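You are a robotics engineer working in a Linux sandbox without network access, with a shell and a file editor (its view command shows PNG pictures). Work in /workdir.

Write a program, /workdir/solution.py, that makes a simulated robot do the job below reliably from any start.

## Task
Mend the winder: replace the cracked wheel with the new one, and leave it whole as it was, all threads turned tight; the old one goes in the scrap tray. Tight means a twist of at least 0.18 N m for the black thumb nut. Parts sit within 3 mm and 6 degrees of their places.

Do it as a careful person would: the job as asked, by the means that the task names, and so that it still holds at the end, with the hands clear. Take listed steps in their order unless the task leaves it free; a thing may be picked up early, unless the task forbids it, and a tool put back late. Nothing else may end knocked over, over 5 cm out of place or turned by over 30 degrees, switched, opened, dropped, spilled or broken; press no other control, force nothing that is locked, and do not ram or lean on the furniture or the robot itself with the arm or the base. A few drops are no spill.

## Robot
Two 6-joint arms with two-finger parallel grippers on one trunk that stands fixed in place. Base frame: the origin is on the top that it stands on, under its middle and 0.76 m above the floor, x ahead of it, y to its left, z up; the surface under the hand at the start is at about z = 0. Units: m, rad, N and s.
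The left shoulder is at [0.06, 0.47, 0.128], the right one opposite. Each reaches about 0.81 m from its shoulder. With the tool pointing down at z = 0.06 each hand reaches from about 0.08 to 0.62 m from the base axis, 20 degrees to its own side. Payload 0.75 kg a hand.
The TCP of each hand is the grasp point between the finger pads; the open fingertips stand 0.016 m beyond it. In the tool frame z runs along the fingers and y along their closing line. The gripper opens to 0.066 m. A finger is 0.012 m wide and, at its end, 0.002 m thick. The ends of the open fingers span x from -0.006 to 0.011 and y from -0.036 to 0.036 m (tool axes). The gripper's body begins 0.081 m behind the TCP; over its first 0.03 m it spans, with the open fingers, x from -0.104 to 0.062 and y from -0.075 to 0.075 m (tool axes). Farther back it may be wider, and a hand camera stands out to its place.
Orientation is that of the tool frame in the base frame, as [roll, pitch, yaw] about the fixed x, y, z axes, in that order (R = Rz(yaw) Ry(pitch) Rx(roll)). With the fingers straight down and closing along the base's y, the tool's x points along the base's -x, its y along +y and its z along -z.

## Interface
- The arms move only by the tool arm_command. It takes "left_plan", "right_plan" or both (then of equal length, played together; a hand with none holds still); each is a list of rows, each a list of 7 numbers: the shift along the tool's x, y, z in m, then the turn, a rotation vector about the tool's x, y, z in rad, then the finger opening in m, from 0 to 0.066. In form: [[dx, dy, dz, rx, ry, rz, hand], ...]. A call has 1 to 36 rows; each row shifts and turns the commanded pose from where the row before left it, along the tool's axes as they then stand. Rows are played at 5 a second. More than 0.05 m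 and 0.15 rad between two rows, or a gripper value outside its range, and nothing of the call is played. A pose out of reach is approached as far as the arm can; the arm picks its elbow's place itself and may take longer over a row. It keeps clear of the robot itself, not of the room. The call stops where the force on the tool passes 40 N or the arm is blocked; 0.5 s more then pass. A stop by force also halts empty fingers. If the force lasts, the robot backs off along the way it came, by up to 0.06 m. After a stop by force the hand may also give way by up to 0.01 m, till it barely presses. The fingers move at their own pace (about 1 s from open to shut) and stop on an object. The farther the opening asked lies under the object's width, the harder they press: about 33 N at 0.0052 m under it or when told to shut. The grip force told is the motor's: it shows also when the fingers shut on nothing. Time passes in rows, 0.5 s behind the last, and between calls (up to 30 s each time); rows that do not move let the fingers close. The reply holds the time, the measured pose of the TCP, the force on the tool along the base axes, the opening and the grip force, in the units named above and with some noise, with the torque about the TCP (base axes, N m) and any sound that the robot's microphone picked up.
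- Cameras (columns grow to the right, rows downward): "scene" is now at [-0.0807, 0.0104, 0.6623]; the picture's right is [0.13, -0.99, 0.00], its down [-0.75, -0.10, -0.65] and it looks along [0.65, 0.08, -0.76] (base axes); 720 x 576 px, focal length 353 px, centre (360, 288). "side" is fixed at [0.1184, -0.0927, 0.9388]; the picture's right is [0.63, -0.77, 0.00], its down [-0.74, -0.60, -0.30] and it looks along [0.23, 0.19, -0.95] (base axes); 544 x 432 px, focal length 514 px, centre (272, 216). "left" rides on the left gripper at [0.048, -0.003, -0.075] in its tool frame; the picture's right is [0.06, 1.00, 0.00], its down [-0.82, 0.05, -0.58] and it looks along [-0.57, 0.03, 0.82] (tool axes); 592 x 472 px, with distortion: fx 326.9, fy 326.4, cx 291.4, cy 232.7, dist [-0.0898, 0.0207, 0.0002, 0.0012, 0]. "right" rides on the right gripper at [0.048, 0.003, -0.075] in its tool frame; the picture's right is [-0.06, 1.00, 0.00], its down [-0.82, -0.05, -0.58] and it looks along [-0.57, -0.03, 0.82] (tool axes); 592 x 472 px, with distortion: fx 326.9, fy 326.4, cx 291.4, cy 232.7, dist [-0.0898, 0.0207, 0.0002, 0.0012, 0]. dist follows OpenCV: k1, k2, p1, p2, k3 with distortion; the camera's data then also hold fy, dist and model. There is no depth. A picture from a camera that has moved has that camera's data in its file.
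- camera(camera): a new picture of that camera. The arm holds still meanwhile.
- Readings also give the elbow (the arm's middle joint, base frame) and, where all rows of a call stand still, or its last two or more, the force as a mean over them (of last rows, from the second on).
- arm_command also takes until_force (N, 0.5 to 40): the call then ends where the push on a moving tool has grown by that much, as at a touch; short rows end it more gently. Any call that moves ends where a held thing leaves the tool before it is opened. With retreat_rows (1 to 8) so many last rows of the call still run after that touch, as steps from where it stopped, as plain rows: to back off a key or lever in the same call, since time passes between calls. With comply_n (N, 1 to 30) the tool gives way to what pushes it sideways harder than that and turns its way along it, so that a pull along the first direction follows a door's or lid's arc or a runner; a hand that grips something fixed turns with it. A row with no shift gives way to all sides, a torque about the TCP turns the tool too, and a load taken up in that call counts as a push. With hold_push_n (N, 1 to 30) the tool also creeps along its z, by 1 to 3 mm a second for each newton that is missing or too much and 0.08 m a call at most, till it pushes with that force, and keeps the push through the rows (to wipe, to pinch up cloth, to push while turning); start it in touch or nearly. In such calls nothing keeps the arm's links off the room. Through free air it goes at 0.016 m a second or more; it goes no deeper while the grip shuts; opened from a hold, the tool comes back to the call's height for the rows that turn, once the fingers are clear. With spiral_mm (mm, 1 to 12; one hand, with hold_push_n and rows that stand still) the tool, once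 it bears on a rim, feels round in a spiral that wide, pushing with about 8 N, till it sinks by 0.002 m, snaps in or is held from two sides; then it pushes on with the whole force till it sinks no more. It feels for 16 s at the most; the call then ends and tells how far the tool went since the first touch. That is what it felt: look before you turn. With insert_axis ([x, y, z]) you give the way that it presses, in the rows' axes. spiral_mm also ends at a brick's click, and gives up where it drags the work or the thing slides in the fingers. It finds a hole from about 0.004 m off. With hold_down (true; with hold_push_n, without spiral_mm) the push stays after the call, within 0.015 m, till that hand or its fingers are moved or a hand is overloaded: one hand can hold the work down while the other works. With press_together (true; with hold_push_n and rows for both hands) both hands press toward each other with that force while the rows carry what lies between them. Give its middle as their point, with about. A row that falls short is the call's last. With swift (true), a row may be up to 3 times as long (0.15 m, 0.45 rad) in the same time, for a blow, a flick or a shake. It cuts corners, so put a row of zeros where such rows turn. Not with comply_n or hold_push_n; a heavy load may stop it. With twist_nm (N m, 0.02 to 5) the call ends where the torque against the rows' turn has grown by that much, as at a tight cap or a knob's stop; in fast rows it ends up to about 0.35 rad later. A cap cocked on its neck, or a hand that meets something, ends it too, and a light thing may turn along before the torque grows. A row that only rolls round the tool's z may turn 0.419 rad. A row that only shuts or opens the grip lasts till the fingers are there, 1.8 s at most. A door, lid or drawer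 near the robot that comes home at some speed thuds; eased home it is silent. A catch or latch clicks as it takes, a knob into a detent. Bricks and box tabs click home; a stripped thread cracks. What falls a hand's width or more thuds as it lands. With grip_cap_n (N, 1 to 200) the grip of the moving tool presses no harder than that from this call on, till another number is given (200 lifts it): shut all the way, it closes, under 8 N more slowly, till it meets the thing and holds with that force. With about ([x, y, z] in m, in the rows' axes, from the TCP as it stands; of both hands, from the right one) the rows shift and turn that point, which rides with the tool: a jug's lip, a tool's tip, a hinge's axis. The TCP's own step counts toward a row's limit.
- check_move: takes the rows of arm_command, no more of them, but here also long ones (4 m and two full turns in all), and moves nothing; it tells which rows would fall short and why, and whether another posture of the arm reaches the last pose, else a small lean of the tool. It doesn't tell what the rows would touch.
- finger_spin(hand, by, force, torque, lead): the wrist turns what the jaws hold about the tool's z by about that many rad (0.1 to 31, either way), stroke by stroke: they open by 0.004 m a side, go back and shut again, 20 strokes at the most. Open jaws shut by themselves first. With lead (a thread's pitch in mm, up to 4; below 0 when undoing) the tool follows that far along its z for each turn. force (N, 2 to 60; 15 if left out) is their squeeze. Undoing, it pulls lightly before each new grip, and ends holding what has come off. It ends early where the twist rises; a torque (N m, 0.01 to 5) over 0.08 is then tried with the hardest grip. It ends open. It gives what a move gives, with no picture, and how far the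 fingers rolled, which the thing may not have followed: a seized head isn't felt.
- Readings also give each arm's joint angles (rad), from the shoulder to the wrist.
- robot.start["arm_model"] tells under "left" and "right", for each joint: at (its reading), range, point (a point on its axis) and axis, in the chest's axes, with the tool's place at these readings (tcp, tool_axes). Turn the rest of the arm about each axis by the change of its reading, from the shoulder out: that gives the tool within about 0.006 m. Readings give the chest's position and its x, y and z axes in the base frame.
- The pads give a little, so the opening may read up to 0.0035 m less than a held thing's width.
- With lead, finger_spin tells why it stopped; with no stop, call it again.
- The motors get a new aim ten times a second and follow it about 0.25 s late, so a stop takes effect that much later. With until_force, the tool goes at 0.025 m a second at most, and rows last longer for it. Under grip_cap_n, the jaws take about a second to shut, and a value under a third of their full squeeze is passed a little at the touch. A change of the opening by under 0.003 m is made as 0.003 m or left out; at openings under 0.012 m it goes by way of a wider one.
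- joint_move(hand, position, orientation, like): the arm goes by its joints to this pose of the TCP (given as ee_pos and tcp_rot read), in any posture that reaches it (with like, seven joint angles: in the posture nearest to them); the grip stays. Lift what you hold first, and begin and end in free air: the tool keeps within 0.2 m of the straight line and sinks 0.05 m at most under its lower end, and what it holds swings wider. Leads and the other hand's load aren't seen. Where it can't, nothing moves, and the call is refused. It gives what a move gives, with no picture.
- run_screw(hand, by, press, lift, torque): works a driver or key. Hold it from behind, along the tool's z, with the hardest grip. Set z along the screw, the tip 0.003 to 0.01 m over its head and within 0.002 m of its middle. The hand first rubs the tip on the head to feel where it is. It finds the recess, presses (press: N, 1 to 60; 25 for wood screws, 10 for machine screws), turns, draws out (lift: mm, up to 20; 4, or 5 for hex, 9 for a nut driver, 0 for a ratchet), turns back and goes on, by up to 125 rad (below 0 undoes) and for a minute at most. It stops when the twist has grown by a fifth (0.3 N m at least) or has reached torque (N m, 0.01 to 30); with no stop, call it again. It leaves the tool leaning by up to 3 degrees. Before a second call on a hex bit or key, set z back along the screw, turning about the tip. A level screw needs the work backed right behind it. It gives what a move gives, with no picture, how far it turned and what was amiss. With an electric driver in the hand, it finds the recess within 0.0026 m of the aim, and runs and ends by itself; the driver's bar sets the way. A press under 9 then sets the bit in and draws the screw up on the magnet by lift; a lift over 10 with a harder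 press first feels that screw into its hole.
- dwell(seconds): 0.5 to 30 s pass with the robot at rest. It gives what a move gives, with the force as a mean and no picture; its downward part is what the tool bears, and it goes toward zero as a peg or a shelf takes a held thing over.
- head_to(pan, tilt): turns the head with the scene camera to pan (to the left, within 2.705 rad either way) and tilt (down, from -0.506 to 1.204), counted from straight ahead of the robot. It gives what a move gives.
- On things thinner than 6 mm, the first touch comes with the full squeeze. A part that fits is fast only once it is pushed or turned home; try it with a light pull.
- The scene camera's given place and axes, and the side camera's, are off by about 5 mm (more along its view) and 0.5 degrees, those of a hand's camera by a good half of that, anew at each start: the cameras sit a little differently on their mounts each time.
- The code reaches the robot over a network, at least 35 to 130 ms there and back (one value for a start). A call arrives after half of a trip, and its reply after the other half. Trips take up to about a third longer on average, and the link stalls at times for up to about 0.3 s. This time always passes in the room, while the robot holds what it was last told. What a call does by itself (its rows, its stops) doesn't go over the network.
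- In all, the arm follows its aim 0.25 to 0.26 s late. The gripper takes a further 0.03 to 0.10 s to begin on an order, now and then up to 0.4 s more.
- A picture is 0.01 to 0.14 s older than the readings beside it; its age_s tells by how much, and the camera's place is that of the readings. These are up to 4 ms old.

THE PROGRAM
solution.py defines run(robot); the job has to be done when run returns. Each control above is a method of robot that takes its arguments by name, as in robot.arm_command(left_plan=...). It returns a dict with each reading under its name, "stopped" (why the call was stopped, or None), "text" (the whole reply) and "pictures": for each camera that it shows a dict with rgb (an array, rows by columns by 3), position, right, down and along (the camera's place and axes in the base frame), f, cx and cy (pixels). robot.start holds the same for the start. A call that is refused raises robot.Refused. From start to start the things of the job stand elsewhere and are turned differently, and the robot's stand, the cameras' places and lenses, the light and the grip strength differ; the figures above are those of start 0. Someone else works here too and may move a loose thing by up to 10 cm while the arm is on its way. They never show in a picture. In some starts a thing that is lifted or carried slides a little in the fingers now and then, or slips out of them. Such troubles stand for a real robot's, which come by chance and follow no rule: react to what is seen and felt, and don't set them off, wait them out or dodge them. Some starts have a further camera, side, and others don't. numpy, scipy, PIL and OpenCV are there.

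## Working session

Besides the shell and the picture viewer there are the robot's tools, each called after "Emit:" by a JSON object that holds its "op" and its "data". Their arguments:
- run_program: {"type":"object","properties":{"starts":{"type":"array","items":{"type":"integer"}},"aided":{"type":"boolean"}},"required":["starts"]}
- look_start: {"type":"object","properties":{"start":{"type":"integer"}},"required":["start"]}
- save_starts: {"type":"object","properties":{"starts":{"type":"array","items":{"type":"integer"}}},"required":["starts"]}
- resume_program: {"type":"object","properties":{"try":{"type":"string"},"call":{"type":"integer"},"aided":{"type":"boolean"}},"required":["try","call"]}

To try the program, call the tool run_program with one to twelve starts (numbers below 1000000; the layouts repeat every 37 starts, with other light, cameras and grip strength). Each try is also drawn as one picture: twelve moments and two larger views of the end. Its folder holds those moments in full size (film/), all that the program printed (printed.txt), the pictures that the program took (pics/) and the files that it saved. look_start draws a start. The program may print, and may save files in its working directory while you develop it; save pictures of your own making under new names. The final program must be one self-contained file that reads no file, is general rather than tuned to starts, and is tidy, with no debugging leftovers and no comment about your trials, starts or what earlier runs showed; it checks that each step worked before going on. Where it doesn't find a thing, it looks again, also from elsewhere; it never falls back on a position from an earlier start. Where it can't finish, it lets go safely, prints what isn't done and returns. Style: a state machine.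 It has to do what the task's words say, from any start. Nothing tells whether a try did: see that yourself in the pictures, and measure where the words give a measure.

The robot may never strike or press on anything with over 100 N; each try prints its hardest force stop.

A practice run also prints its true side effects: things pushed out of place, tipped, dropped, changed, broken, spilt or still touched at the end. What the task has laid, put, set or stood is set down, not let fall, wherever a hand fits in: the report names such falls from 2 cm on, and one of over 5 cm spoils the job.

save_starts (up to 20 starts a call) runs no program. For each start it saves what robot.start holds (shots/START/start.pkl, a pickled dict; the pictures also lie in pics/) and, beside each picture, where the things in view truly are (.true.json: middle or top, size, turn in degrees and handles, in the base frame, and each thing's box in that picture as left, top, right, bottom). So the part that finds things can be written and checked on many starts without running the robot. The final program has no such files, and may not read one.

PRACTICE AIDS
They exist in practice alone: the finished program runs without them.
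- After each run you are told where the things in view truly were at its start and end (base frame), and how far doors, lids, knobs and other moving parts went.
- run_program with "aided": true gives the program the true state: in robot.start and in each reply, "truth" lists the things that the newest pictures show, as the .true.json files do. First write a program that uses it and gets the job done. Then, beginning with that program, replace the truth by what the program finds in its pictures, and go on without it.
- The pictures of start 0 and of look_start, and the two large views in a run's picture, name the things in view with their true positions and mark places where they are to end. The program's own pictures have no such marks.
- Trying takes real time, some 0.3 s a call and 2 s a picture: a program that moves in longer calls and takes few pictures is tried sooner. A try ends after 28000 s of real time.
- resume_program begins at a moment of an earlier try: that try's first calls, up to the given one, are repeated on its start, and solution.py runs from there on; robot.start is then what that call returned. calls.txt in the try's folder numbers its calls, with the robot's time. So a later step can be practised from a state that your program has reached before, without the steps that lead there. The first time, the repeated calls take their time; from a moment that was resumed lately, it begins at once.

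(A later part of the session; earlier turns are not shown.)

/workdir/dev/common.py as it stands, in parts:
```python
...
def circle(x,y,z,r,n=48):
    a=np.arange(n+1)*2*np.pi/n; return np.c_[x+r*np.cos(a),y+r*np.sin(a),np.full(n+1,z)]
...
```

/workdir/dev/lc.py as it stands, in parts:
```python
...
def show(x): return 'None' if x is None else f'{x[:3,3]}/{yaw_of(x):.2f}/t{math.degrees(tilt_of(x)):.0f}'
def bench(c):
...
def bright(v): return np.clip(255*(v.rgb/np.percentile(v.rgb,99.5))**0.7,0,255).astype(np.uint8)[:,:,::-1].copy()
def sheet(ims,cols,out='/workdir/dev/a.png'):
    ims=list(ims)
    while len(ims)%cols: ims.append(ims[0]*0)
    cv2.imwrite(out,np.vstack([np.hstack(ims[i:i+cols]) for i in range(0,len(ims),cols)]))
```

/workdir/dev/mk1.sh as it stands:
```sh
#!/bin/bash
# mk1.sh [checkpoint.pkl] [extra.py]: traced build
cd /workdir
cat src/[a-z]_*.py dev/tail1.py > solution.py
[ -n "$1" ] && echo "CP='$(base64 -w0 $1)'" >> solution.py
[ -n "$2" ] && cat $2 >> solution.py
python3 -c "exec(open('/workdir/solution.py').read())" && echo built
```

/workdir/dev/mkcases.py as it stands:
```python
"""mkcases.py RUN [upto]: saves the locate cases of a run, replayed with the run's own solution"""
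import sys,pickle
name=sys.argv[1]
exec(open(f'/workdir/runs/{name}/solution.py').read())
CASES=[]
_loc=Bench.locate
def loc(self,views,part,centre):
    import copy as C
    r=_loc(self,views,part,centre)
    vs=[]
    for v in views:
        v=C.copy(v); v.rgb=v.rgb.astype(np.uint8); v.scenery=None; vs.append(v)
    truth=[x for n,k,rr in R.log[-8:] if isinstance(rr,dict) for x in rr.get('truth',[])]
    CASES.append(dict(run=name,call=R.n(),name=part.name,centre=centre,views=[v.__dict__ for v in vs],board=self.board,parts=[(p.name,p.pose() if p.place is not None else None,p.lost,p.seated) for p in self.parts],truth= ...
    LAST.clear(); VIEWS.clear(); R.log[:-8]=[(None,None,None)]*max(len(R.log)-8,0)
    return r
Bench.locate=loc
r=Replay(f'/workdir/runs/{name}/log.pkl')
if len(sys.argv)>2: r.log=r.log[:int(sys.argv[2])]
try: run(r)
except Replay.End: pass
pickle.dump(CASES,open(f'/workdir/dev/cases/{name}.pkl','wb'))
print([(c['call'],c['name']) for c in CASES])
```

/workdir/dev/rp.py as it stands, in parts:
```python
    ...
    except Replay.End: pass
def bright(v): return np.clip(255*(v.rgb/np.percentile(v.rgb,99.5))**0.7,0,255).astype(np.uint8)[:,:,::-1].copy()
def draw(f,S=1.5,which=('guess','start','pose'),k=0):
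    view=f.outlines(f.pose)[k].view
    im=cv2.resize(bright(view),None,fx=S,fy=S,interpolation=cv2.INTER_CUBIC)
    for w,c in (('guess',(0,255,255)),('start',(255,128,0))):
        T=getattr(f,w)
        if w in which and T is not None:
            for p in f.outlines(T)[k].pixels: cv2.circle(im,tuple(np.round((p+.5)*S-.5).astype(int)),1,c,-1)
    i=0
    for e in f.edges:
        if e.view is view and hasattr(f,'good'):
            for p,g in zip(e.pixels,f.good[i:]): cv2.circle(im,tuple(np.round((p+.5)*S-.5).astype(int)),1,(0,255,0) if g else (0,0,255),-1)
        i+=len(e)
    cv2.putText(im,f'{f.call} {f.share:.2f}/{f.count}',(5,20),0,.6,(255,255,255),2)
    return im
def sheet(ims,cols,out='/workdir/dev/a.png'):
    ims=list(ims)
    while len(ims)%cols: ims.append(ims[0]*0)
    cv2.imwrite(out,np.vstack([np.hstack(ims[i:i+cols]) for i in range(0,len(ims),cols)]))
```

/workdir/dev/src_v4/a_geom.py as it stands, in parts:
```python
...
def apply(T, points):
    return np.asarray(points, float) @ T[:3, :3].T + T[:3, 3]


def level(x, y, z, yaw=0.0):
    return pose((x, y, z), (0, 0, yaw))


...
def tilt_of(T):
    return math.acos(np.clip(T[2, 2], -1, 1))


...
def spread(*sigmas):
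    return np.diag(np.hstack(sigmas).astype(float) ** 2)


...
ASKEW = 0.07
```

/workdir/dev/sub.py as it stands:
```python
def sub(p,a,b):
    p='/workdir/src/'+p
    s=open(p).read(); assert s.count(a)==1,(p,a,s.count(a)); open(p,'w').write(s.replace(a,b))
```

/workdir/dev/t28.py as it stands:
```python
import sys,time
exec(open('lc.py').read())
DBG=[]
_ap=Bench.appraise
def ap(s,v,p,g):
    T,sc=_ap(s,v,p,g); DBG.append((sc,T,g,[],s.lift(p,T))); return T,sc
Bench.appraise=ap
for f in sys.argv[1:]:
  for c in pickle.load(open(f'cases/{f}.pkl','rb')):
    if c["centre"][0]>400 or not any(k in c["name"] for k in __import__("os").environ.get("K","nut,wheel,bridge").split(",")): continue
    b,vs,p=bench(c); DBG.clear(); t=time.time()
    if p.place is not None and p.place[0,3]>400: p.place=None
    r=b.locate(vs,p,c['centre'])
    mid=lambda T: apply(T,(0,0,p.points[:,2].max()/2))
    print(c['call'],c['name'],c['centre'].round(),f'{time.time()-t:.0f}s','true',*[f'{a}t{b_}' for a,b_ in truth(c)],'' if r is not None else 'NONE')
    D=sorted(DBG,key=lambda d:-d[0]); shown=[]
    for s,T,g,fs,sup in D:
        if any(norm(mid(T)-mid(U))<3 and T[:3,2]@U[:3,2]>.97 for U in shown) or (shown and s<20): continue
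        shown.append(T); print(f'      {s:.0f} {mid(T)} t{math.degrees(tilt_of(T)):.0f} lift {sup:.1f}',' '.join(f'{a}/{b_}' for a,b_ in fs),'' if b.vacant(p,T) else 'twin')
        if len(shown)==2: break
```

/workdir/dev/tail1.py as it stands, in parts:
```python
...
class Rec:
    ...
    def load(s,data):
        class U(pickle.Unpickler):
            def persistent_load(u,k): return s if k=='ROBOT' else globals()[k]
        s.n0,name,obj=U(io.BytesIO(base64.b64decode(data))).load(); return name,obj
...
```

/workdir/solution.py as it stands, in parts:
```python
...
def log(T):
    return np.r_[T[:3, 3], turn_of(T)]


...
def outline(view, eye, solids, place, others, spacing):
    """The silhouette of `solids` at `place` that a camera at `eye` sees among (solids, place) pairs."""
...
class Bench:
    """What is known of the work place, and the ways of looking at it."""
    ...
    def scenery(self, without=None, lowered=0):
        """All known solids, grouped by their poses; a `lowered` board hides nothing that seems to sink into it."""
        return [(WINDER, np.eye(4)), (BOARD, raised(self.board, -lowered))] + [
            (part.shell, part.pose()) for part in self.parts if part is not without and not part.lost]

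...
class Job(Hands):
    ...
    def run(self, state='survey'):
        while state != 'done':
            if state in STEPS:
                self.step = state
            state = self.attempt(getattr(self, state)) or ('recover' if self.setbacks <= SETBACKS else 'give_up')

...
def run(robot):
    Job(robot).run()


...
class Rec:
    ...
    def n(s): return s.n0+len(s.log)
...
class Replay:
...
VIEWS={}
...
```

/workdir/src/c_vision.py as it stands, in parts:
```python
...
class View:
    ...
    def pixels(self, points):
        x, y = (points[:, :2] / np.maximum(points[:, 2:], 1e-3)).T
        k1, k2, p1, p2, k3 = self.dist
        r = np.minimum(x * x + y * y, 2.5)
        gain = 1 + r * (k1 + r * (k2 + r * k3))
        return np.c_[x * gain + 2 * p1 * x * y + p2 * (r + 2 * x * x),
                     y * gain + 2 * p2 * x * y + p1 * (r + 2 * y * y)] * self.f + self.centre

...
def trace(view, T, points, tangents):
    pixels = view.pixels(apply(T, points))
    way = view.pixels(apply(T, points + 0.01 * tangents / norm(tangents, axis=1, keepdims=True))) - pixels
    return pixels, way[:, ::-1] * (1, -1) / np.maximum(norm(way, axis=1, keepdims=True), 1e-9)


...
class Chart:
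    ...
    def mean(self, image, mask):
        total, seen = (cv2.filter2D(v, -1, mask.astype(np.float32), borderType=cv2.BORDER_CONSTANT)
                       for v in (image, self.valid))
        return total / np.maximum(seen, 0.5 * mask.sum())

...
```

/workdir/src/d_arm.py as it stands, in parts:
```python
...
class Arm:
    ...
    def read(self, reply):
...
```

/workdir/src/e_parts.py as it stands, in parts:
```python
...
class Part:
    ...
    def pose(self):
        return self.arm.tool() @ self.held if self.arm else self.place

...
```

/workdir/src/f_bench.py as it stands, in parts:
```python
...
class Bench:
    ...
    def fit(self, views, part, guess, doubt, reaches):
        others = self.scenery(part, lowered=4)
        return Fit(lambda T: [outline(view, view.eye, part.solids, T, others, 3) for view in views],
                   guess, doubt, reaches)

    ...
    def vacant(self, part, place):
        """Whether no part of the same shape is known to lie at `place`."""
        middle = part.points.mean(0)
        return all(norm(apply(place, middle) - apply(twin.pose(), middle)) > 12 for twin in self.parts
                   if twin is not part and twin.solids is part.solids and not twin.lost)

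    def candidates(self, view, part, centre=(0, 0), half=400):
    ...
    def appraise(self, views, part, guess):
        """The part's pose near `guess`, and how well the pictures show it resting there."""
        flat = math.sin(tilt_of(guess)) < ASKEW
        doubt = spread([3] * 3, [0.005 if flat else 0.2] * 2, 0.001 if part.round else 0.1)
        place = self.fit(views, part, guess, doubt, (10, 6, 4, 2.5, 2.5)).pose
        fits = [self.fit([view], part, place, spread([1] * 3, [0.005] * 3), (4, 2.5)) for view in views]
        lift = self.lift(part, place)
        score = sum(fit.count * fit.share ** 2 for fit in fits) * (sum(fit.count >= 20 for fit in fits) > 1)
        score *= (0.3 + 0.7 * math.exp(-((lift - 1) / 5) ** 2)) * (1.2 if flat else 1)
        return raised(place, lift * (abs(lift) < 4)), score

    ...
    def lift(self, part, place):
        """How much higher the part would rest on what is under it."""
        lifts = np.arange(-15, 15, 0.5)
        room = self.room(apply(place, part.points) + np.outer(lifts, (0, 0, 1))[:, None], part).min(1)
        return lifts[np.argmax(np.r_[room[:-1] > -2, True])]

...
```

```bash
cd /workdir; python3 - <<'E'
exec(open('dev/sub.py').read())
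sub('f_bench.py',"math.exp(-((lift - 1) / 5) ** 2))","math.exp(-(lift / 5.5) ** 4))")
sub('f_bench.py',"guess, doubt, (10, 6, 4, 2.5, 2.5)).pose","guess, doubt, (16, 10, 6, 4, 2.5)).pose")
E
cd dev; (K=nut python3 t28.py 023_start41 > o1.txt) & K=bridge,wheel python3 t28.py 023_start41 023_start40 021_start8 > o2.txt; wait; cat o1.txt o2.txt | cut -c1-110 | awk '/^[0-9]/{n=0} {if(n++<3)printf "%s%s", (n==1?"\n":" | "), $0}' | tr -s ' ' | sed 's/lift [-0-9.]*//g' | grep -v "NONE | 1\?[0-9] " ; cd ..; dev/mk1.sh "" dev/drop.py
```

```text
222 far nut [61. 36.] 17s true [89. 32. 22.]t150 | 168 [89.3 32.2 22.9] t149  | 152 [89.3 32.1 19.7] t150  
241 far nut [86. 34.] 16s true [89. 32. 22.]t150 | 162 [89.1 32.2 23.1] t149  | 150 [89.1 32.1 20. ] t150  
273 far nut [ 49. 125.] 15s true [ 50. 122. 16.]t180 | 106 [ 49.4 123.3 16.4] t180  | 55 [ 49.4 123.3 11. ] t1  
290 far nut [ 50. 124.] 16s true [ 50. 122. 16.]t180 | 114 [ 49.7 123.2 16.2] t180  | 49 [ 49.8 123.4 10.8] t0  
321 far nut [ 84. 123.] 16s true [ 86. 122. 16.]t180 | 206 [ 85.4 122.5 16.3] t180  | 111 [ 85.5 122.5 11.5] t1  
353 far nut [ 69. 141.] 15s true [ 72. 130. 16.]t180 | 64 [ 73.1 131.7 17.2] t176  | 37 [ 74.7 132.1 18.1] t16  
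395 far nut [ 84. 120.] 16s true [ 83. 121. 16.]t180 | 202 [ 83.7 121.2 16.2] t180  | 90 [ 83.8 121.1 10.9] t1  
438 far nut [ 57. 132.] 16s true [ 56. 122. 16.]t180 | 157 [ 56.6 122.7 16.5] t180  | 87 [ 56.9 122.8 11.5] t0  
607 near nut [-68. 77.] 15s true [ 56. 122. 16.]t180 | 134 [-69.9 88.3 22.8] t67  | 31 [-70.3 90.2 21.1] t49  
622 near nut [-72. -72.] 15s true [ 56. 122. 16.]t180 NONE | 26 [-69.2 -71.2 18.6] t19  | 20 [-68.6 -72.4 22.1] t145  
630 near nut [26. -2.] 15s true [ 56. 122. 16.]t180 | 59 [-69.9 88.5 22.4] t66  | 34 [-69.9 90.4 23.7] t107  
647 near nut [ 26. 188.] 13s true [ 56. 122. 16.]t180 NONE | 20 [ 52.7 138.1 31.9] t99  
480 new wheel [ -9. -40.] 15s true [-100. -81. 22.]t0 | 364 [-101.1 -79.9 21.7] t0  | 73 [-101.3 -79.9 9.1] t180  
488 new wheel [-100. -80.] 16s true [-100. -81. 22.]t0 | 558 [-100.3 -79.9 21.7] t0  | 137 [-102.8 -78.8 9.7] t159  
556 bridge [-73. 25.] 24s true [-74. 24. 13.]t0 | 409 [-72.8 25.3 15.8] t14  | 364 [-73.1 25.2 13.5] t0  
205 cracked wheel [ 2. 199.] 16s true [ 2. 194. 26.]t0 | 371 [ 2.4 193.5 22.9] t0  | 85 [ 2.4 193.5 10.7] t180  
213 cracked wheel [26. -2.] 15s true [ 2. 194. 26.]t0 | 91 [ 2.9 194.1 24.1] t4  
228 cracked wheel [ 26. -192.] 16s true [ 2. 194. 26.]t0 NONE | 22 [ -15.9 -188.8 4.3] t164  
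277 cracked wheel [ 26. -192.] 15s true [ 2. 194. 26.]t0 NONE | 31 [ -16. -186.5 5.8] t180  | 26 [ -14.7 -183.9 3.4] t160  
286 cracked wheel [ 26. 188.] 16s true [ 2. 194. 26.]t0 | 518 [ 3.1 194.1 22.9] t0  | 114 [ 3.1 194.1 11.2] t180  
335 cracked wheel [ 26. -192.] 14s true [ 2. 194. 26.]t0 NONE | 28 [ -16. -188.4 3.7] t166  | 25 [ -14.3 -185.9 4.7] t166  
362 new wheel [ 62. -172.] 16s true [ 63. -172. 22.]t0 | 560 [ 61.8 -171.6 22. ] t0  | 105 [ 61.8 -171.5 6.4] t180  
182 bridge [-88. 30.] 19s true | 674 [-87.1 32.2 13.4] t0  | 345 [-86.8 32.5 15.7] t15  
built
```

```bash
cd /workdir; python3 - <<'E'
exec(open('dev/sub.py').read())
sub('f_bench.py',"(1.2 if flat else 1)","(1.4 if flat else 1)")
sub('f_bench.py','''        """Whether no part of the same shape is known to lie at `place`."""
        middle = part.points.mean(0)
        return all(norm(apply(place, middle) - apply(twin.pose(), middle)) > 12 for twin in self.parts
                   if twin is not part and twin.solids is part.solids and not twin.lost)
''','''        """Whether no part of the same shape is known to lie at `place`."""
        middle = part.solids[0].box.mean(0)
        return all(norm(apply(place, middle) - apply(twin.pose(), middle)) > 14 for twin in self.parts
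                   if twin is not part and twin.jaws == part.jaws and not twin.lost)
''')
E
dev/mk1.sh "" dev/drop.py
```

```text
built
```

Emit:
{"op": "run_program", "data": {"starts": [40,42], "aided": true}}

```text
start 40: the program ran to its end; ended at 1844 s after 761 calls; force stops 0; side effects: none; picture: runs/024_start40/film.png
truly, at the start (base frame, m): crank wheel middle [0.315, 0.061, 0.047], turned -90.0 degrees; winder spindle middle [0.315, -0.033, 0.046], turned -90.0 degrees; teal bobbin middle [0.315, -0.033, 0.056], turned -90.0 degrees; teal cotton reel middle [0.315, -0.088, 0.046], turned -90.0 degrees; new wheel middle [0.295, -0.185, 0.022], turned -90.0 degrees; steel bridge middle [0.315, 0.0, 0.056], turned -90.0 degrees; black thumb nut middle [0.274, 0.0, 0.067], turned -90.0 degrees; black thumb nut middle [0.356, 0.0, 0.067], turned -90.0 degrees; cracked wheel middle [0.315, 0.0, 0.039], turned -90.0 degrees; scrap tray top [0.32, 0.195, 0.013], turned -90.0 degrees; scrap tray middle [0.32, 0.195, 0.02], turned -90.0 degrees; bobbin winder middle [0.315, 0.0, 0.042], turned -90.0 degrees; beige work board middle [0.34, 0.0, 0.012], turned -90.0 degrees; sewing thread middle [0.263, -0.217, 0.0]; leaflet middle [0.624, -0.054, 0.133], turned -99.0 degrees; wrist strap middle [0.276, -0.43, 0.002]
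truly, at the end (base frame, m): crank wheel middle [0.313, 0.063, 0.047], turned -90.0 degrees; winder spindle middle [0.314, -0.031, 0.046], turned -90.0 degrees; teal bobbin middle [0.314, -0.031, 0.056], turned -90.0 degrees; teal cotton reel middle [0.315, -0.086, 0.046], turned -90.0 degrees; new wheel middle [0.344, -0.217, 0.022], turned -45.0 degrees; steel bridge middle [0.275, -0.158, 0.013], turned -89.0 degrees; black thumb nut middle [0.242, 0.048, 0.016], turned -167.0 degrees; black thumb nut middle [0.231, 0.13, 0.016], turned 19.0 degrees; cracked wheel middle [0.313, 0.199, 0.026], turned 47.0 degrees; scrap tray top [0.32, 0.195, 0.013], turned -90.0 degrees; wrist strap middle [0.276, -0.43, 0.002]; charging cable plug middle [0.325, -0.448, 0.003], turned -54.0 degrees; sewing thread middle [0.263, -0.217, 0.0]; scrap tray middle [0.32, 0.195, 0.02], turned -90.0 degrees; handwritten list middle [0.394, 0.477, 0.0], its own corners [[0.267, 0.491, 0.0], [0.338, 0.362, 0.0], [0.522, 0.462, 0.0], [0.451, 0.592, 0.0]], 100% lying open; power bank middle [0.361, -0.515, 0.012], turned -101.0 degrees
truly, parts that move: blue door tag turns from -35 (shut) to 35 (open) degrees: -0 at the start, -0 to -0 on the way, -0 at the end
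Setback in fit_wheel: dropped far nut.
Setback in fit_wheel: dropped bridge.
Setback in fit_wheel: dropped new wheel.
Setback in fit_wheel: dropped near nut.
Setback in fit_wheel: dropped far nut.
Setback in fit_wheel: a joint would pass its end.
Setback in fit_wheel: dropped new wheel.
Setback in fit_wheel: dropped near nut.
Setback in fit_wheel: dropped far nut.
Setback in fit_wheel: dropped bridge.
The winder is mended and the cracked wheel lies in the scrap tray.

start 42: the program ran to its end; ended at 2247 s after 863 calls; force stops 0; side effects: none; picture: runs/024_start42/film.png
truly, at the start (base frame, m): crank wheel middle [0.265, 0.061, 0.047], turned -90.0 degrees; winder spindle middle [0.265, -0.033, 0.046], turned -90.0 degrees; teal bobbin middle [0.265, -0.033, 0.056], turned -90.0 degrees; teal cotton reel middle [0.265, -0.088, 0.046], turned -90.0 degrees; new wheel middle [0.245, -0.185, 0.022], turned -90.0 degrees; steel bridge middle [0.265, 0.0, 0.056], turned -90.0 degrees; black thumb nut middle [0.224, 0.0, 0.067], turned -90.0 degrees; black thumb nut middle [0.306, 0.0, 0.067], turned -90.0 degrees; cracked wheel middle [0.265, 0.0, 0.039], turned -90.0 degrees; scrap tray top [0.27, 0.195, 0.013], turned -90.0 degrees; scrap tray middle [0.27, 0.195, 0.02], turned -90.0 degrees; bobbin winder middle [0.265, 0.0, 0.042], turned -90.0 degrees; beige work board middle [0.29, 0.0, 0.012], turned -90.0 degrees; leaflet middle [0.58, -0.09, 0.133], turned -96.0 degrees; bottle cap middle [0.609, 0.355, 0.185], turned -78.0 degrees; crumpled tissue middle [0.568, 0.271, 0.008], its own corners [[0.56, 0.295, 0.0], [0.55, 0.259, 0.0], [0.576, 0.251, 0.0], [0.591, 0.287, 0.0]], 56% lying open
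truly, at the end (base frame, m): crank wheel middle [0.265, 0.062, 0.047], turned -90.0 degrees; winder spindle middle [0.265, -0.032, 0.046], turned -90.0 degrees; teal bobbin middle [0.265, -0.032, 0.056], turned -85.0 degrees; teal cotton reel middle [0.265, -0.087, 0.046], turned -90.0 degrees; new wheel middle [0.192, -0.076, 0.024], turned 143.0 degrees; steel bridge middle [0.384, 0.198, 0.013], turned 0.0 degrees; black thumb nut middle [0.372, 0.141, 0.022], turned -85.0 degrees; black thumb nut middle [0.357, 0.02, 0.022], turned 174.0 degrees; cracked wheel middle [0.265, 0.198, 0.026], turned 45.0 degrees; scrap tray top [0.27, 0.195, 0.013], turned -90.0 degrees; wrist strap middle [0.226, -0.43, 0.002]; charging cable plug middle [0.275, -0.448, 0.003], turned -54.0 degrees; scrap tray middle [0.27, 0.195, 0.02], turned -90.0 degrees; power bank middle [0.311, -0.515, 0.012], turned -101.0 degrees; handwritten list middle [0.344, 0.477, 0.0], its own corners [[0.217, 0.491, 0.0], [0.288, 0.362, 0.0], [0.472, 0.462, 0.0], [0.401, 0.592, 0.0]], 100% lying open; charging cable middle [0.415, -0.509, 0.014]
truly, parts that move: blue door tag turns from -35 (shut) to 35 (open) degrees: -0 at the start, -0 to -0 on the way, -0 at the end
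Setback in fit_wheel: dropped far nut.
Setback in fit_wheel: dropped bridge.
Setback in fit_wheel: dropped new wheel.
Setback in tidy: the new wheel is not where it was.
Setback in tidy: something is in the way of the bridge.
Setback in tidy: the new wheel is not where it was.
Setback in fit_wheel: dropped far nut.
Setback in fit_wheel: dropped bridge.
Setback in tidy: no hand can take the bridge as it lies.
Setback in tidy: no hand can take the bridge as it lies.
Setback in tidy: no hand can take the bridge as it lies.
Setback in fit_wheel: dropped near nut.
Setback in fit_wheel: dropped far nut.
Setback in fit_wheel: dropped near nut.
Setback in tidy: the near nut is not where it was.
Setback in tidy: the far nut is not where it was.
Setback in tidy: no hand can take the far nut as it lies.
Setback in tidy: the near nut is not where it was.
Setback in tidy: the near nut is not where it was.
Setback in tidy: the near nut is not where it was.
The winder is mended and the cracked wheel lies in the scrap tray.
```

```bash
cd /workdir; cat > dev/dr.sh <<'E'
#!/bin/bash
grep -E "DROP|TRUTH|locate|best_reach|TROUBLE|DEAD|!!" /workdir/runs/$1/trace.txt | sed -E 's/ :: .*//; s/TRUTH .* true/   true/; s/array//g; s/[0-9]+ options, //; s/round \[[^]]*\] //; s/^ *([0-9]+) +[0-9]+ +/\1 /' | tr -s ' ' | grep -v "best_reach.*inf$" | cut -c1-150
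E
chmod +x dev/dr.sh; dev/dr.sh 024_start40 | grep -v true; echo; dev/dr.sh 024_start42 | grep -v "true"
```

```text
205 DROP far nut [59.4 75.1 87.8]/1.57
225 locate: far nut -> [94.1 71.5 23.7]/-0.00/t180
225 best_reach: left least 9.91 -> 11.06 [94.1 80. 27.2]/-1.57/t135 35.76 25.74
225 best_reach: right least 9.91 -> 11.84 [89.3 70.3 29. ]/0.26/t150 35.74 25.74
237 best_reach: left least 7.97 -> 9.18 [-78.4 173.9 33.1]/0.00/t146 35.76 [-82. 174. 24.7]/1.57/t101
253 locate: far nut -> [-81.6 176.8 22.8]/3.00/t90
253 best_reach: left least 2.74 -> 5.97 [-97.2 176.9 33.3]/-0.03/t135 36.72 25.74
266 best_reach: left least 0.76 -> 1.76 [-75.8 174. 28. ]/0.00/t151 36.72 [-82. 174. 11.1]/-1.57/t16
282 locate: far nut -> [-85.2 177.6 10. ]/-0.00
294 DROP bridge [-7. 8.4 85.8]/-2.34
314 locate: bridge -> [-14.7 9.6 41.6]/2.73/t90
314 best_reach: left least 6.81 -> 7.14 [-1.1 29. 57.2]/1.13/t176 16.80 6.60
314 best_reach: right least 6.81 -> 7.50 [-2.5 26.2 57.8]/1.13/t169 16.80 6.60
327 best_reach: left least 5.59 -> 5.62 [ 97.5 123.6 43.7]/-1.44/t151 16.80 [106. 146. 30.9]/1.19/t118
343 locate: bridge -> [100.4 142.7 23. ]/0.58/t86
343 best_reach: left least 6.97 -> 7.58 [103.5 140.8 35.3]/-1.58/t174 18.78 6.60
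343 best_reach: right least 6.97 -> 8.84 [103.3 117.5 36.1]/1.56/t140 18.78 6.60
353 best_reach: left least 5.60 -> 5.64 [ 83.2 110.3 34.2]/-1.62/t151 18.78 [ 86. 116. 21.3]/1.73/t61
369 locate: bridge -> [ 83.3 108.3 9.4]/1.55
390 DROP new wheel [ -10.8 -139.1 85.8]/-1.58
391 !! arm_command None ['heard: thud']
410 locate: new wheel -> [ -13.6 -138.4 9.2]/-0.00
429 DROP near nut [-69.8 83.8 86.7]/1.57
449 locate: near nut -> [-69.2 83.7 9.2]/-0.00
461 DROP far nut [-54.1 127. 86.3]/1.57
481 locate: far nut -> [-52.3 126.1 9.6]/0.00
506 best_reach: left least 0.00 -> 0.36 [ 85.7 114.3 27.1]/-1.57/t180 28 [ 86. 116. 9.6]/-1.57/t1
522 locate: bridge -> [ 82.7 117.7 9. ]/1.58
541 DROP new wheel [ 2.4 -106.3 86.9]/-1.58
561 locate: new wheel -> [ 27.9 -218.8 9.8]/-0.78
579 DROP near nut [-40.2 6.5 87.5]/3.13
599 locate: near nut -> [-71.9 46.4 9.6]/-0.00
611 DROP far nut [-11.3 76.4 88.1]/1.58
631 locate: far nut -> [-34.3 55.7 52.6]/-0.00/t180
631 best_reach: left least 9.91 -> 10.59 [-28.3 61.7 56.1]/-2.36/t135 35.75 25.74
631 best_reach: right least 9.91 -> 10.87 [-34.3 47.2 56.1]/1.57/t135 35.75 25.74
641 best_reach: left least 7.94 -> 9.30 [-76.6 126.7 35.7]/0.22/t146 35.75 [-80. 126. 24.6]/-3.10/t100
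658 locate: far nut -> [-80. 129.3 22.8]/-2.95/t90
658 best_reach: left least 2.76 -> 6.19 [-95.1 125.9 33.2]/0.20/t135 37.04 25.74
658 best_reach: right least 2.76 -> 6.19 [-95.1 125.9 33.2]/0.20/t135 37.04 25.74
673 best_reach: left least 0.76 -> 1.62 [-73.6 125.8 28.9]/-0.02/t151 37.04 [-80. 126. 11.]/-2.39/t16
690 locate: far nut -> [-82.6 128.3 9.4]/-0.00
704 DROP bridge [55.4 81.7 89. ]/1.10
724 locate: bridge -> [60.5 79.1 22.4]/1.13/t43
724 best_reach: right least 3.19 -> 6.71 [59.6 35.1 43. ]/1.13/t136 51.67 18.60
742 best_reach: right least 0.51 -> 0.68 [ 7.8 -156.1 35. ]/-3.14/t156 51.67 [ -36. -156. 14.3]/3.14/t6
760 locate: bridge -> [ -40.5 -159. 9.3]/0.01

190 DROP far nut [-21. 79.7 85.8]/2.34
210 locate: far nut -> [-22.4 78.6 38.4]/0.39
210 best_reach: left least 1.13 -> 1.13 [-19.4 79. 59.5]/0.12/t180 35.74 25.74
210 best_reach: right least 1.13 -> 2.31 [-22.6 78.6 59.9]/0.12/t165 35.74 25.74
223 best_reach: left least 0.00 -> 0.06 [73.5 37.7 30.5]/-3.01/t180 35.74 [76. 38. 9.1]/-2.75
239 locate: far nut -> [75.1 39.9 9.5]/0.00
252 DROP bridge [-73.2 -0.8 84.7]/-1.12
272 locate: bridge -> [-80.7 -5. 9. ]/1.84
294 DROP new wheel [-18.5 -81.8 87.8]/-1.58
314 locate: new wheel -> [-86.8 -71.9 32.4]/-2.87/t133
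314 best_reach: left least 1.13 -> 4.73 [-86.3 15.2 28.2]/-1.31/t165 28.60 18.60
314 best_reach: right least 1.13 -> 4.32 [-92. 36.5 26.6]/1.84/t180 28.60 18.60
325 best_reach: right least 0.00 -> 0.03 [ 6.2 -156.4 27.2]/0.00/t180 28.60 [ -36. -156. 9.5]/0.00/t1
342 locate: bridge -> [ -40.1 -156.8 9.4]/-0.01
342 best_reach: left least 6.18 -> 8.99 [-80.3 -68.9 40.4]/-2.87/t151 53.69 38.80
342 best_reach: right least 6.18 -> 7.38 [-74.7 -71.3 41.7]/-3.05/t137 50.60 38.80
344 TROUBLE in approach the new wheel is not where it was
362 locate: new wheel -> [-77.9 -83.7 32.7]/-2.42/t133
362 best_reach: right least 1.13 -> 1.67 [ -17.1 -156.9 27. ]/-0.01/t180 28.60 18.60
373 best_reach: right least 0.00 -> 0.35 [ 26. -184.2 27.2]/-0.01/t175 28.60 [ 0. -184. 13.3]/0.00/t5
377 TROUBLE in set_down something is in the way of the bridge
388 best_reach: right least 0.09 -> 0.20 [ 24.5 -156.2 28. ]/0.00/t180 28.60 [ 0. -156. 13.8]/0.00/t5
405 locate: bridge -> [ -2.2 -156.4 9.5]/0.01
405 best_reach: left least 6.13 -> 9.48 [-70.9 -75. 41. ]/-2.24/t137 45.61 38.80
405 best_reach: right least 6.13 -> 9.89 [-71.6 -75.9 41.6]/0.90/t167 49.61 38.80
414 TROUBLE in approach the new wheel is not where it was
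414 DEAD new wheel
441 DROP far nut [63.8 29.7 86. ]/0.00
461 locate: far nut -> [102.4 69.8 9.8]/-1.19
481 DROP bridge [ -9.3 -35.6 86. ]/-0.46
501 locate: bridge -> [ -6.5 -64.2 42.4]/-0.81/t100
501 best_reach: left least 7.25 -> 8.78 [-33.1 -38.5 54.7]/-0.60/t170 22.57 6.60
501 best_reach: right least 7.25 -> 8.78 [-33.1 -38.5 54.7]/-0.60/t170 22.57 6.60
522 best_reach: left least 5.58 -> 5.94 [-79.5 53.3 36.9]/-1.53/t151 22.57 [-90. 18. 23.9]/-1.70/t118
539 locate: bridge -> [-78.6 16.3 11.3]/1.60/t12
539 TROUBLE in retrieve no hand can take the bridge as it lies
556 locate: bridge -> [-78.6 15.7 11.3]/1.61/t11
556 best_reach: left least 1.68 -> 4.81 [-81.9 12.7 29.9]/-1.54/t169 35.02 18.60
556 best_reach: right least 1.68 -> 4.81 [-81.9 12.7 29.9]/-1.54/t169 35.02 18.60
570 best_reach: left least 0.00 -> 1.54 [125.3 193.8 30. ]/-1.57/t180 35.02 [126. 196. 9.1]/1.57
586 locate: bridge -> [122.9 196.5 12.2]/1.57/t17
586 TROUBLE in retrieve no hand can take the bridge as it lies
603 locate: bridge -> [122.6 196.9 12.6]/1.58/t17
603 TROUBLE in retrieve no hand can take the bridge as it lies
603 DEAD bridge
626 DROP near nut [ 9.6 45.6 87.7]/1.56
646 locate: near nut -> [ 9.7 44.8 38.3]/-0.00
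646 best_reach: left least 1.13 -> 1.13 [12.7 44.8 59.4]/-0.00/t180 35.74 25.74
646 best_reach: right least 1.13 -> 1.13 [12.7 44.8 59.4]/-0.00/t180 35.74 25.74
656 best_reach: left least 0.00 -> 0.03 [ 81.9 118. 31.7]/3.14/t180 35.74 [ 84. 118. 9.1]/3.14
672 locate: near nut -> [ 81.8 121.3 9.2]/0.00
683 DROP far nut [60.7 30.8 86.1]/0.78
703 locate: far nut -> [92.9 20.1 9.4]/-0.00
715 DROP near nut [ 56.6 101. 86.7]/1.57
735 locate: near nut -> [ 84.9 118.9 23.3]/0.00/t180
735 best_reach: left least 9.91 -> 11.67 [ 80.2 120.2 28.6]/-0.26/t150 35.75 25.74
735 best_reach: right least 9.91 -> 11.81 [ 84.9 114. 28.6]/1.57/t150 35.75 25.74
745 best_reach: left least 9.17 -> 10.64 [ 87.2 146.5 34.1]/2.98/t146 35.75 [ 90. 146. 26.8]/3.10/t116
762 locate: near nut -> [105.7 138. 27.7]/-0.01/t152
762 best_reach: left least 7.48 -> 9.84 [109.3 148.4 29.7]/-1.93/t132 40.37 25.74
762 best_reach: right least 7.48 -> 14.36 [103.9 135.8 31.6]/0.75/t137 39.67 25.74
764 TROUBLE in approach the near nut is not where it was
781 locate: near nut -> [105.9 137.7 27.6]/-0.01/t152
781 best_reach: right least 1.13 -> 4.08 [91.4 14.3 29.3]/-1.83/t165 31.74 25.74
793 TROUBLE in approach the far nut is not where it was
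811 locate: far nut -> [91.1 16.1 26. ]/-1.29/t152
811 TROUBLE in retrieve no hand can take the far nut as it lies
811 DEAD far nut
814 best_reach: left least 7.48 -> 9.92 [112. 146.8 29.9]/-2.16/t133 36.20 25.74
822 TROUBLE in approach the near nut is not where it was
839 locate: near nut -> [106. 137.8 27.7]/-0.01/t152
839 best_reach: left least 7.48 -> 9.96 [109.6 148.2 29.6]/-1.93/t131 40.15 25.74
841 TROUBLE in approach the near nut is not where it was
858 locate: near nut -> [105.8 137.7 27.8]/-0.55/t151
858 best_reach: left least 7.47 -> 9.82 [109. 148.2 29.9]/-1.89/t132 40.39 25.74
858 best_reach: right least 7.47 -> 18.12 [103.4 134.8 32.7]/0.55/t138 39.81 25.74
860 TROUBLE in approach the near nut is not where it was
860 DEAD near nut
```

```bash
cd /workdir; grep -E "TRUTH (bridge|new)" runs/024_start42/trace.txt | sed 's/array//g' | cut -c1-130; awk '$1==344||$1==414||$1==764||$1==793||$1==822||$1==377||$1==376' runs/024_start42/trace.txt | grep -E "look|sight|sink" | cut -c1-170; cd dev; cat > t30.py <<'E'
import sys
exec(open(f'/workdir/runs/{sys.argv[1]}/solution.py').read())
src=open('rp.py').read(); exec(src[src.index('def bright'):])
want=[int(x) for x in sys.argv[2:]]; ims=[]
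_sg=Bench.sight
def sg(s,v,p,g,rise=1.0):
    f=_sg(s,v,p,g,rise)
    if R.n() in want:
        f.call=R.n(); f.guess=g; f.start=None; f.outlines=lambda T:[outline(v,v.eye,p.solids,T,s.scenery(p,4),3)]
        ims.append(draw(f,1.1))
    VIEWS.clear(); R.log[:-8]=[(None,None,None)]*max(len(R.log)-8,0)
    return f
Bench.sight=sg
r=Replay(f'/workdir/runs/{sys.argv[1]}/log.pkl'); r.log=r.log[:max(want)]
try: run(r)
except Replay.End: pass
sheet(ims,3)
E
python3 t30.py 024_start42 344 414 764 793 822 > /dev/null & python3 mkcases.py 024_start42 | tail -1 | cut -c1-100; wait
```

```text
 272   579 TRUTH bridge found middle [-80.7  -5.   13. ] true [(([-81.,  -6.,  13.]), 0)]
 314   687 TRUTH new wheel found middle [-77.6 -70.6  23.9] true [(([-77., -71.,  24.]), 128)]
 342   758 TRUTH bridge found middle [ -40.1 -156.8   13.3] true [(([ -40., -157.,   13.]), 0)]
 362   820 TRUTH new wheel found middle [-72.4 -76.3  24.1] true [(([-73., -77.,  24.]), 130)]
 405   929 TRUTH bridge found middle [  -2.2 -156.4   13.4] true [(([  -2., -157.,   13.]), 0)]
 501  1175 TRUTH bridge found middle [ -4.3 -61.   41.7] true [(([ -5., -61.,  33.]), 90)]
 539  1278 TRUTH bridge found middle [-79.4  16.3  15.2] true [(([-80.,  15.,  13.]), 0)]
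 556  1340 TRUTH bridge found middle [-79.3  15.7  15.2] true [(([-80.,  15.,  13.]), 0)]
 586  1425 TRUTH bridge found middle [121.7 196.5  16. ] true [(([119., 197.,  13.]), 0)]
 603  1485 TRUTH bridge found middle [121.4 196.9  16.4] true [(([119., 197.,  13.]), 0)]
 344   779   look 0.00/0 jump [0. 0. 0.] tip [-84.5 -72.8  95.6] yaw -3.03 tilt 42.8 gap 51.0
 344   779   sight: new wheel 0.00/10 [-85.6 -67.2  32.3]/-2.79/t133 from [-86.8 -71.9  32.4]/-2.87/t133
 376   863    look 0.88/200 0.88/200 0.93/28 jump [0. 0. 0.] tip [  25.7 -183.5   23.2] yaw -0.01 tilt 4.9 gap 19.2 held [22.3 -0.  -1.7] [ 0.1 -0.  -0.6]
 377   866    sink: to 13.3 at [   0.4 -184.2   18.3]
 414   975   look 0.94/135 jump [-0.5  0.9 -0.4] tip [-71.7 -80.2  94.3] yaw -2.22 tilt 42.6 gap 46.1
 414   975   sight: new wheel 0.51/49 [-77.9 -83.5  32.5]/-2.39/t133 from [-77.9 -83.7  32.7]/-2.42/t133
 764  1930   look 0.45/86 0.42/81 0.42/80 0.42/82 0.53/97 jump [0. 0. 0.] tip [105.5 134.2  99.9] yaw -1.92 tilt 48.6 gap 40.8
 764  1930   sight: near nut 0.00/0 [105.7 138.   27.7]/-0.01/t152 from [105.7 138.   27.7]/-0.01/t152
 793  2014   look 0.52/96 0.64/121 0.64/121 0.64/121 0.64/121 jump [0. 0. 0.] tip [92.7 18.  32.5] yaw -1.84 tilt 14.9 gap 32.0
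 793  2014   sight: far nut 0.52/49 [93.5 20.1  9.3]/-0.00 from [93.  20.6  9.4]/-0.00
 822  2111   look 0.50/89 0.34/60 0.49/83 0.34/60 0.46/79 jump [0. 0. 0.] tip [105.4 135.8  96. ] yaw -2.15 tilt 46.7 gap 35.9
 822  2111   sight: near nut 0.00/0 [105.9 137.7  27.6]/-0.01/t152 from [105.9 137.7  27.6]/-0.01/t152
[(210, 'far nut'), (239, 'far nut'), (272, 'bridge'), (314, 'new wheel'), (342, 'bridge'), (362, 'ne
```

View /workdir/dev/a.png

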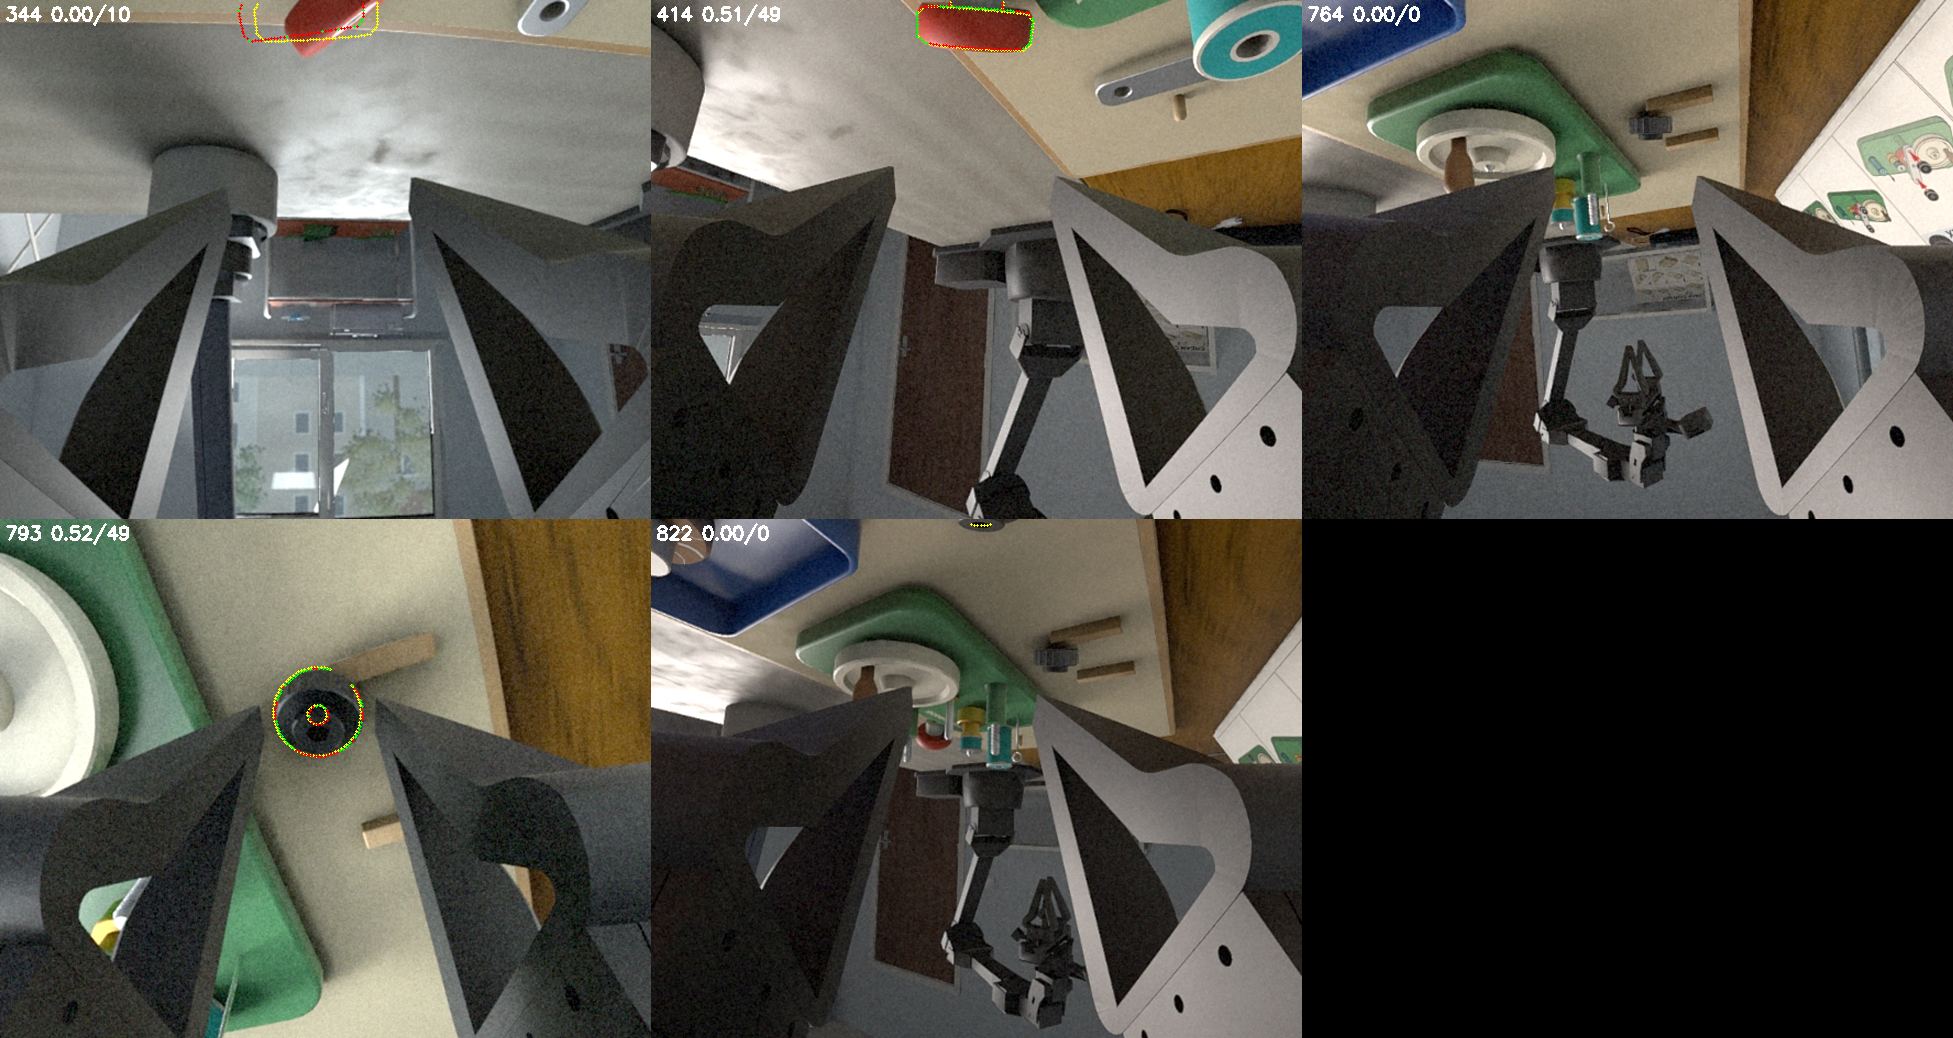

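```bash
cd /workdir/dev; cat > t29.py <<'E'
exec(open('lc.py').read())
C={c['call']:c for c in pickle.load(open(f'cases/024_start42.pkl','rb'))}
src=open('rp.py').read(); exec(src[src.index('def draw'):src.index('def sheet')])
ims=[]
for k,g in ((539,level(-80,15,9,1.6)),(586,level(119,197,9,1.57))):
    c=C[k]; b,vs,p=bench(c)
    for g in (g,c['found']):
        flat=math.sin(tilt_of(g))<ASKEW
        T=b.fit(vs,p,g,spread([3]*3,[0.005 if flat else .2]*2,.1),(16,10,6,4,2.5)).pose
        fits=[b.fit([v],p,T,spread([1]*3,[0.005]*3),(4,2.5)) for v in vs]
        print(show(g),'->',show(T),[(f.count,f.total) for f in fits],b.lift(p,T),b.appraise(vs,p,g)[1])
        if flat:
          for f,v in zip(fits,vs):
            im=bright(v); u=v.pixels(apply(inv(v.eye),[T[:3,3]]))[0]; h=110; S=2
            im=cv2.resize(cv2.getRectSubPix(im,(2*h,2*h),tuple(map(float,u))),None,fx=S,fy=S,interpolation=cv2.INTER_CUBIC)
            if f.total>10:
              for q,gd in zip(f.edges[0].pixels,f.good): cv2.circle(im,tuple(np.round((q-u+h)*S).astype(int)),1,(0,255,0) if gd else (0,0,255),-1)
            ims.append(im)
sheet(ims,4)
E
python3 t29.py; grep -E "^ (539|586) .*locate" ../runs/024_start42/trace.txt | cut -c60-260
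```

```text
[-80.  15.   9.]/1.60/t0 -> [-79.7  16.5  13. ]/1.60/t0 [(107, 188), (103, 184), (133, 177), (123, 182)] -3.5 248.11373031286504
[-78.6  16.3  11.3]/1.60/t12 -> [-78.5  16.3  11.8]/1.60/t13 [(135, 186), (153, 183), (154, 176), (152, 181)] -0.5 403.1469383561101
[119. 197.   9.]/1.57/t0 -> [121.1 196.4  13.6]/1.58/t0 [(114, 181), (133, 183), (97, 158), (133, 183)] -4.5 232.52024561408564
[122.9 196.5  12.2]/1.57/t17 -> [123.4 196.5  11. ]/1.57/t20 [(171, 173), (149, 182), (140, 158), (160, 181)] 2.0 495.7902986939054
6.3  11.3]/1.60/t12 :: 399 [-78.6  16.3  11.3]/1.60/t12 | 298 [-79.1  16.3  10.6]/1.60/t8 | 254 [-79.7  16.6   9.4]/1.60 | 188 [-84.3  16.2  21.5]/-1.53/t125
6.5  12.2]/1.57/t17 :: 492 [122.9 196.5  12.2]/1.57/t17 | 389 [122.7 196.5  11.3]/1.58/t13 | 232 [121.2 196.5  13.5]/1.58 | 231 [121.1 196.4  13.6]/1.58
```

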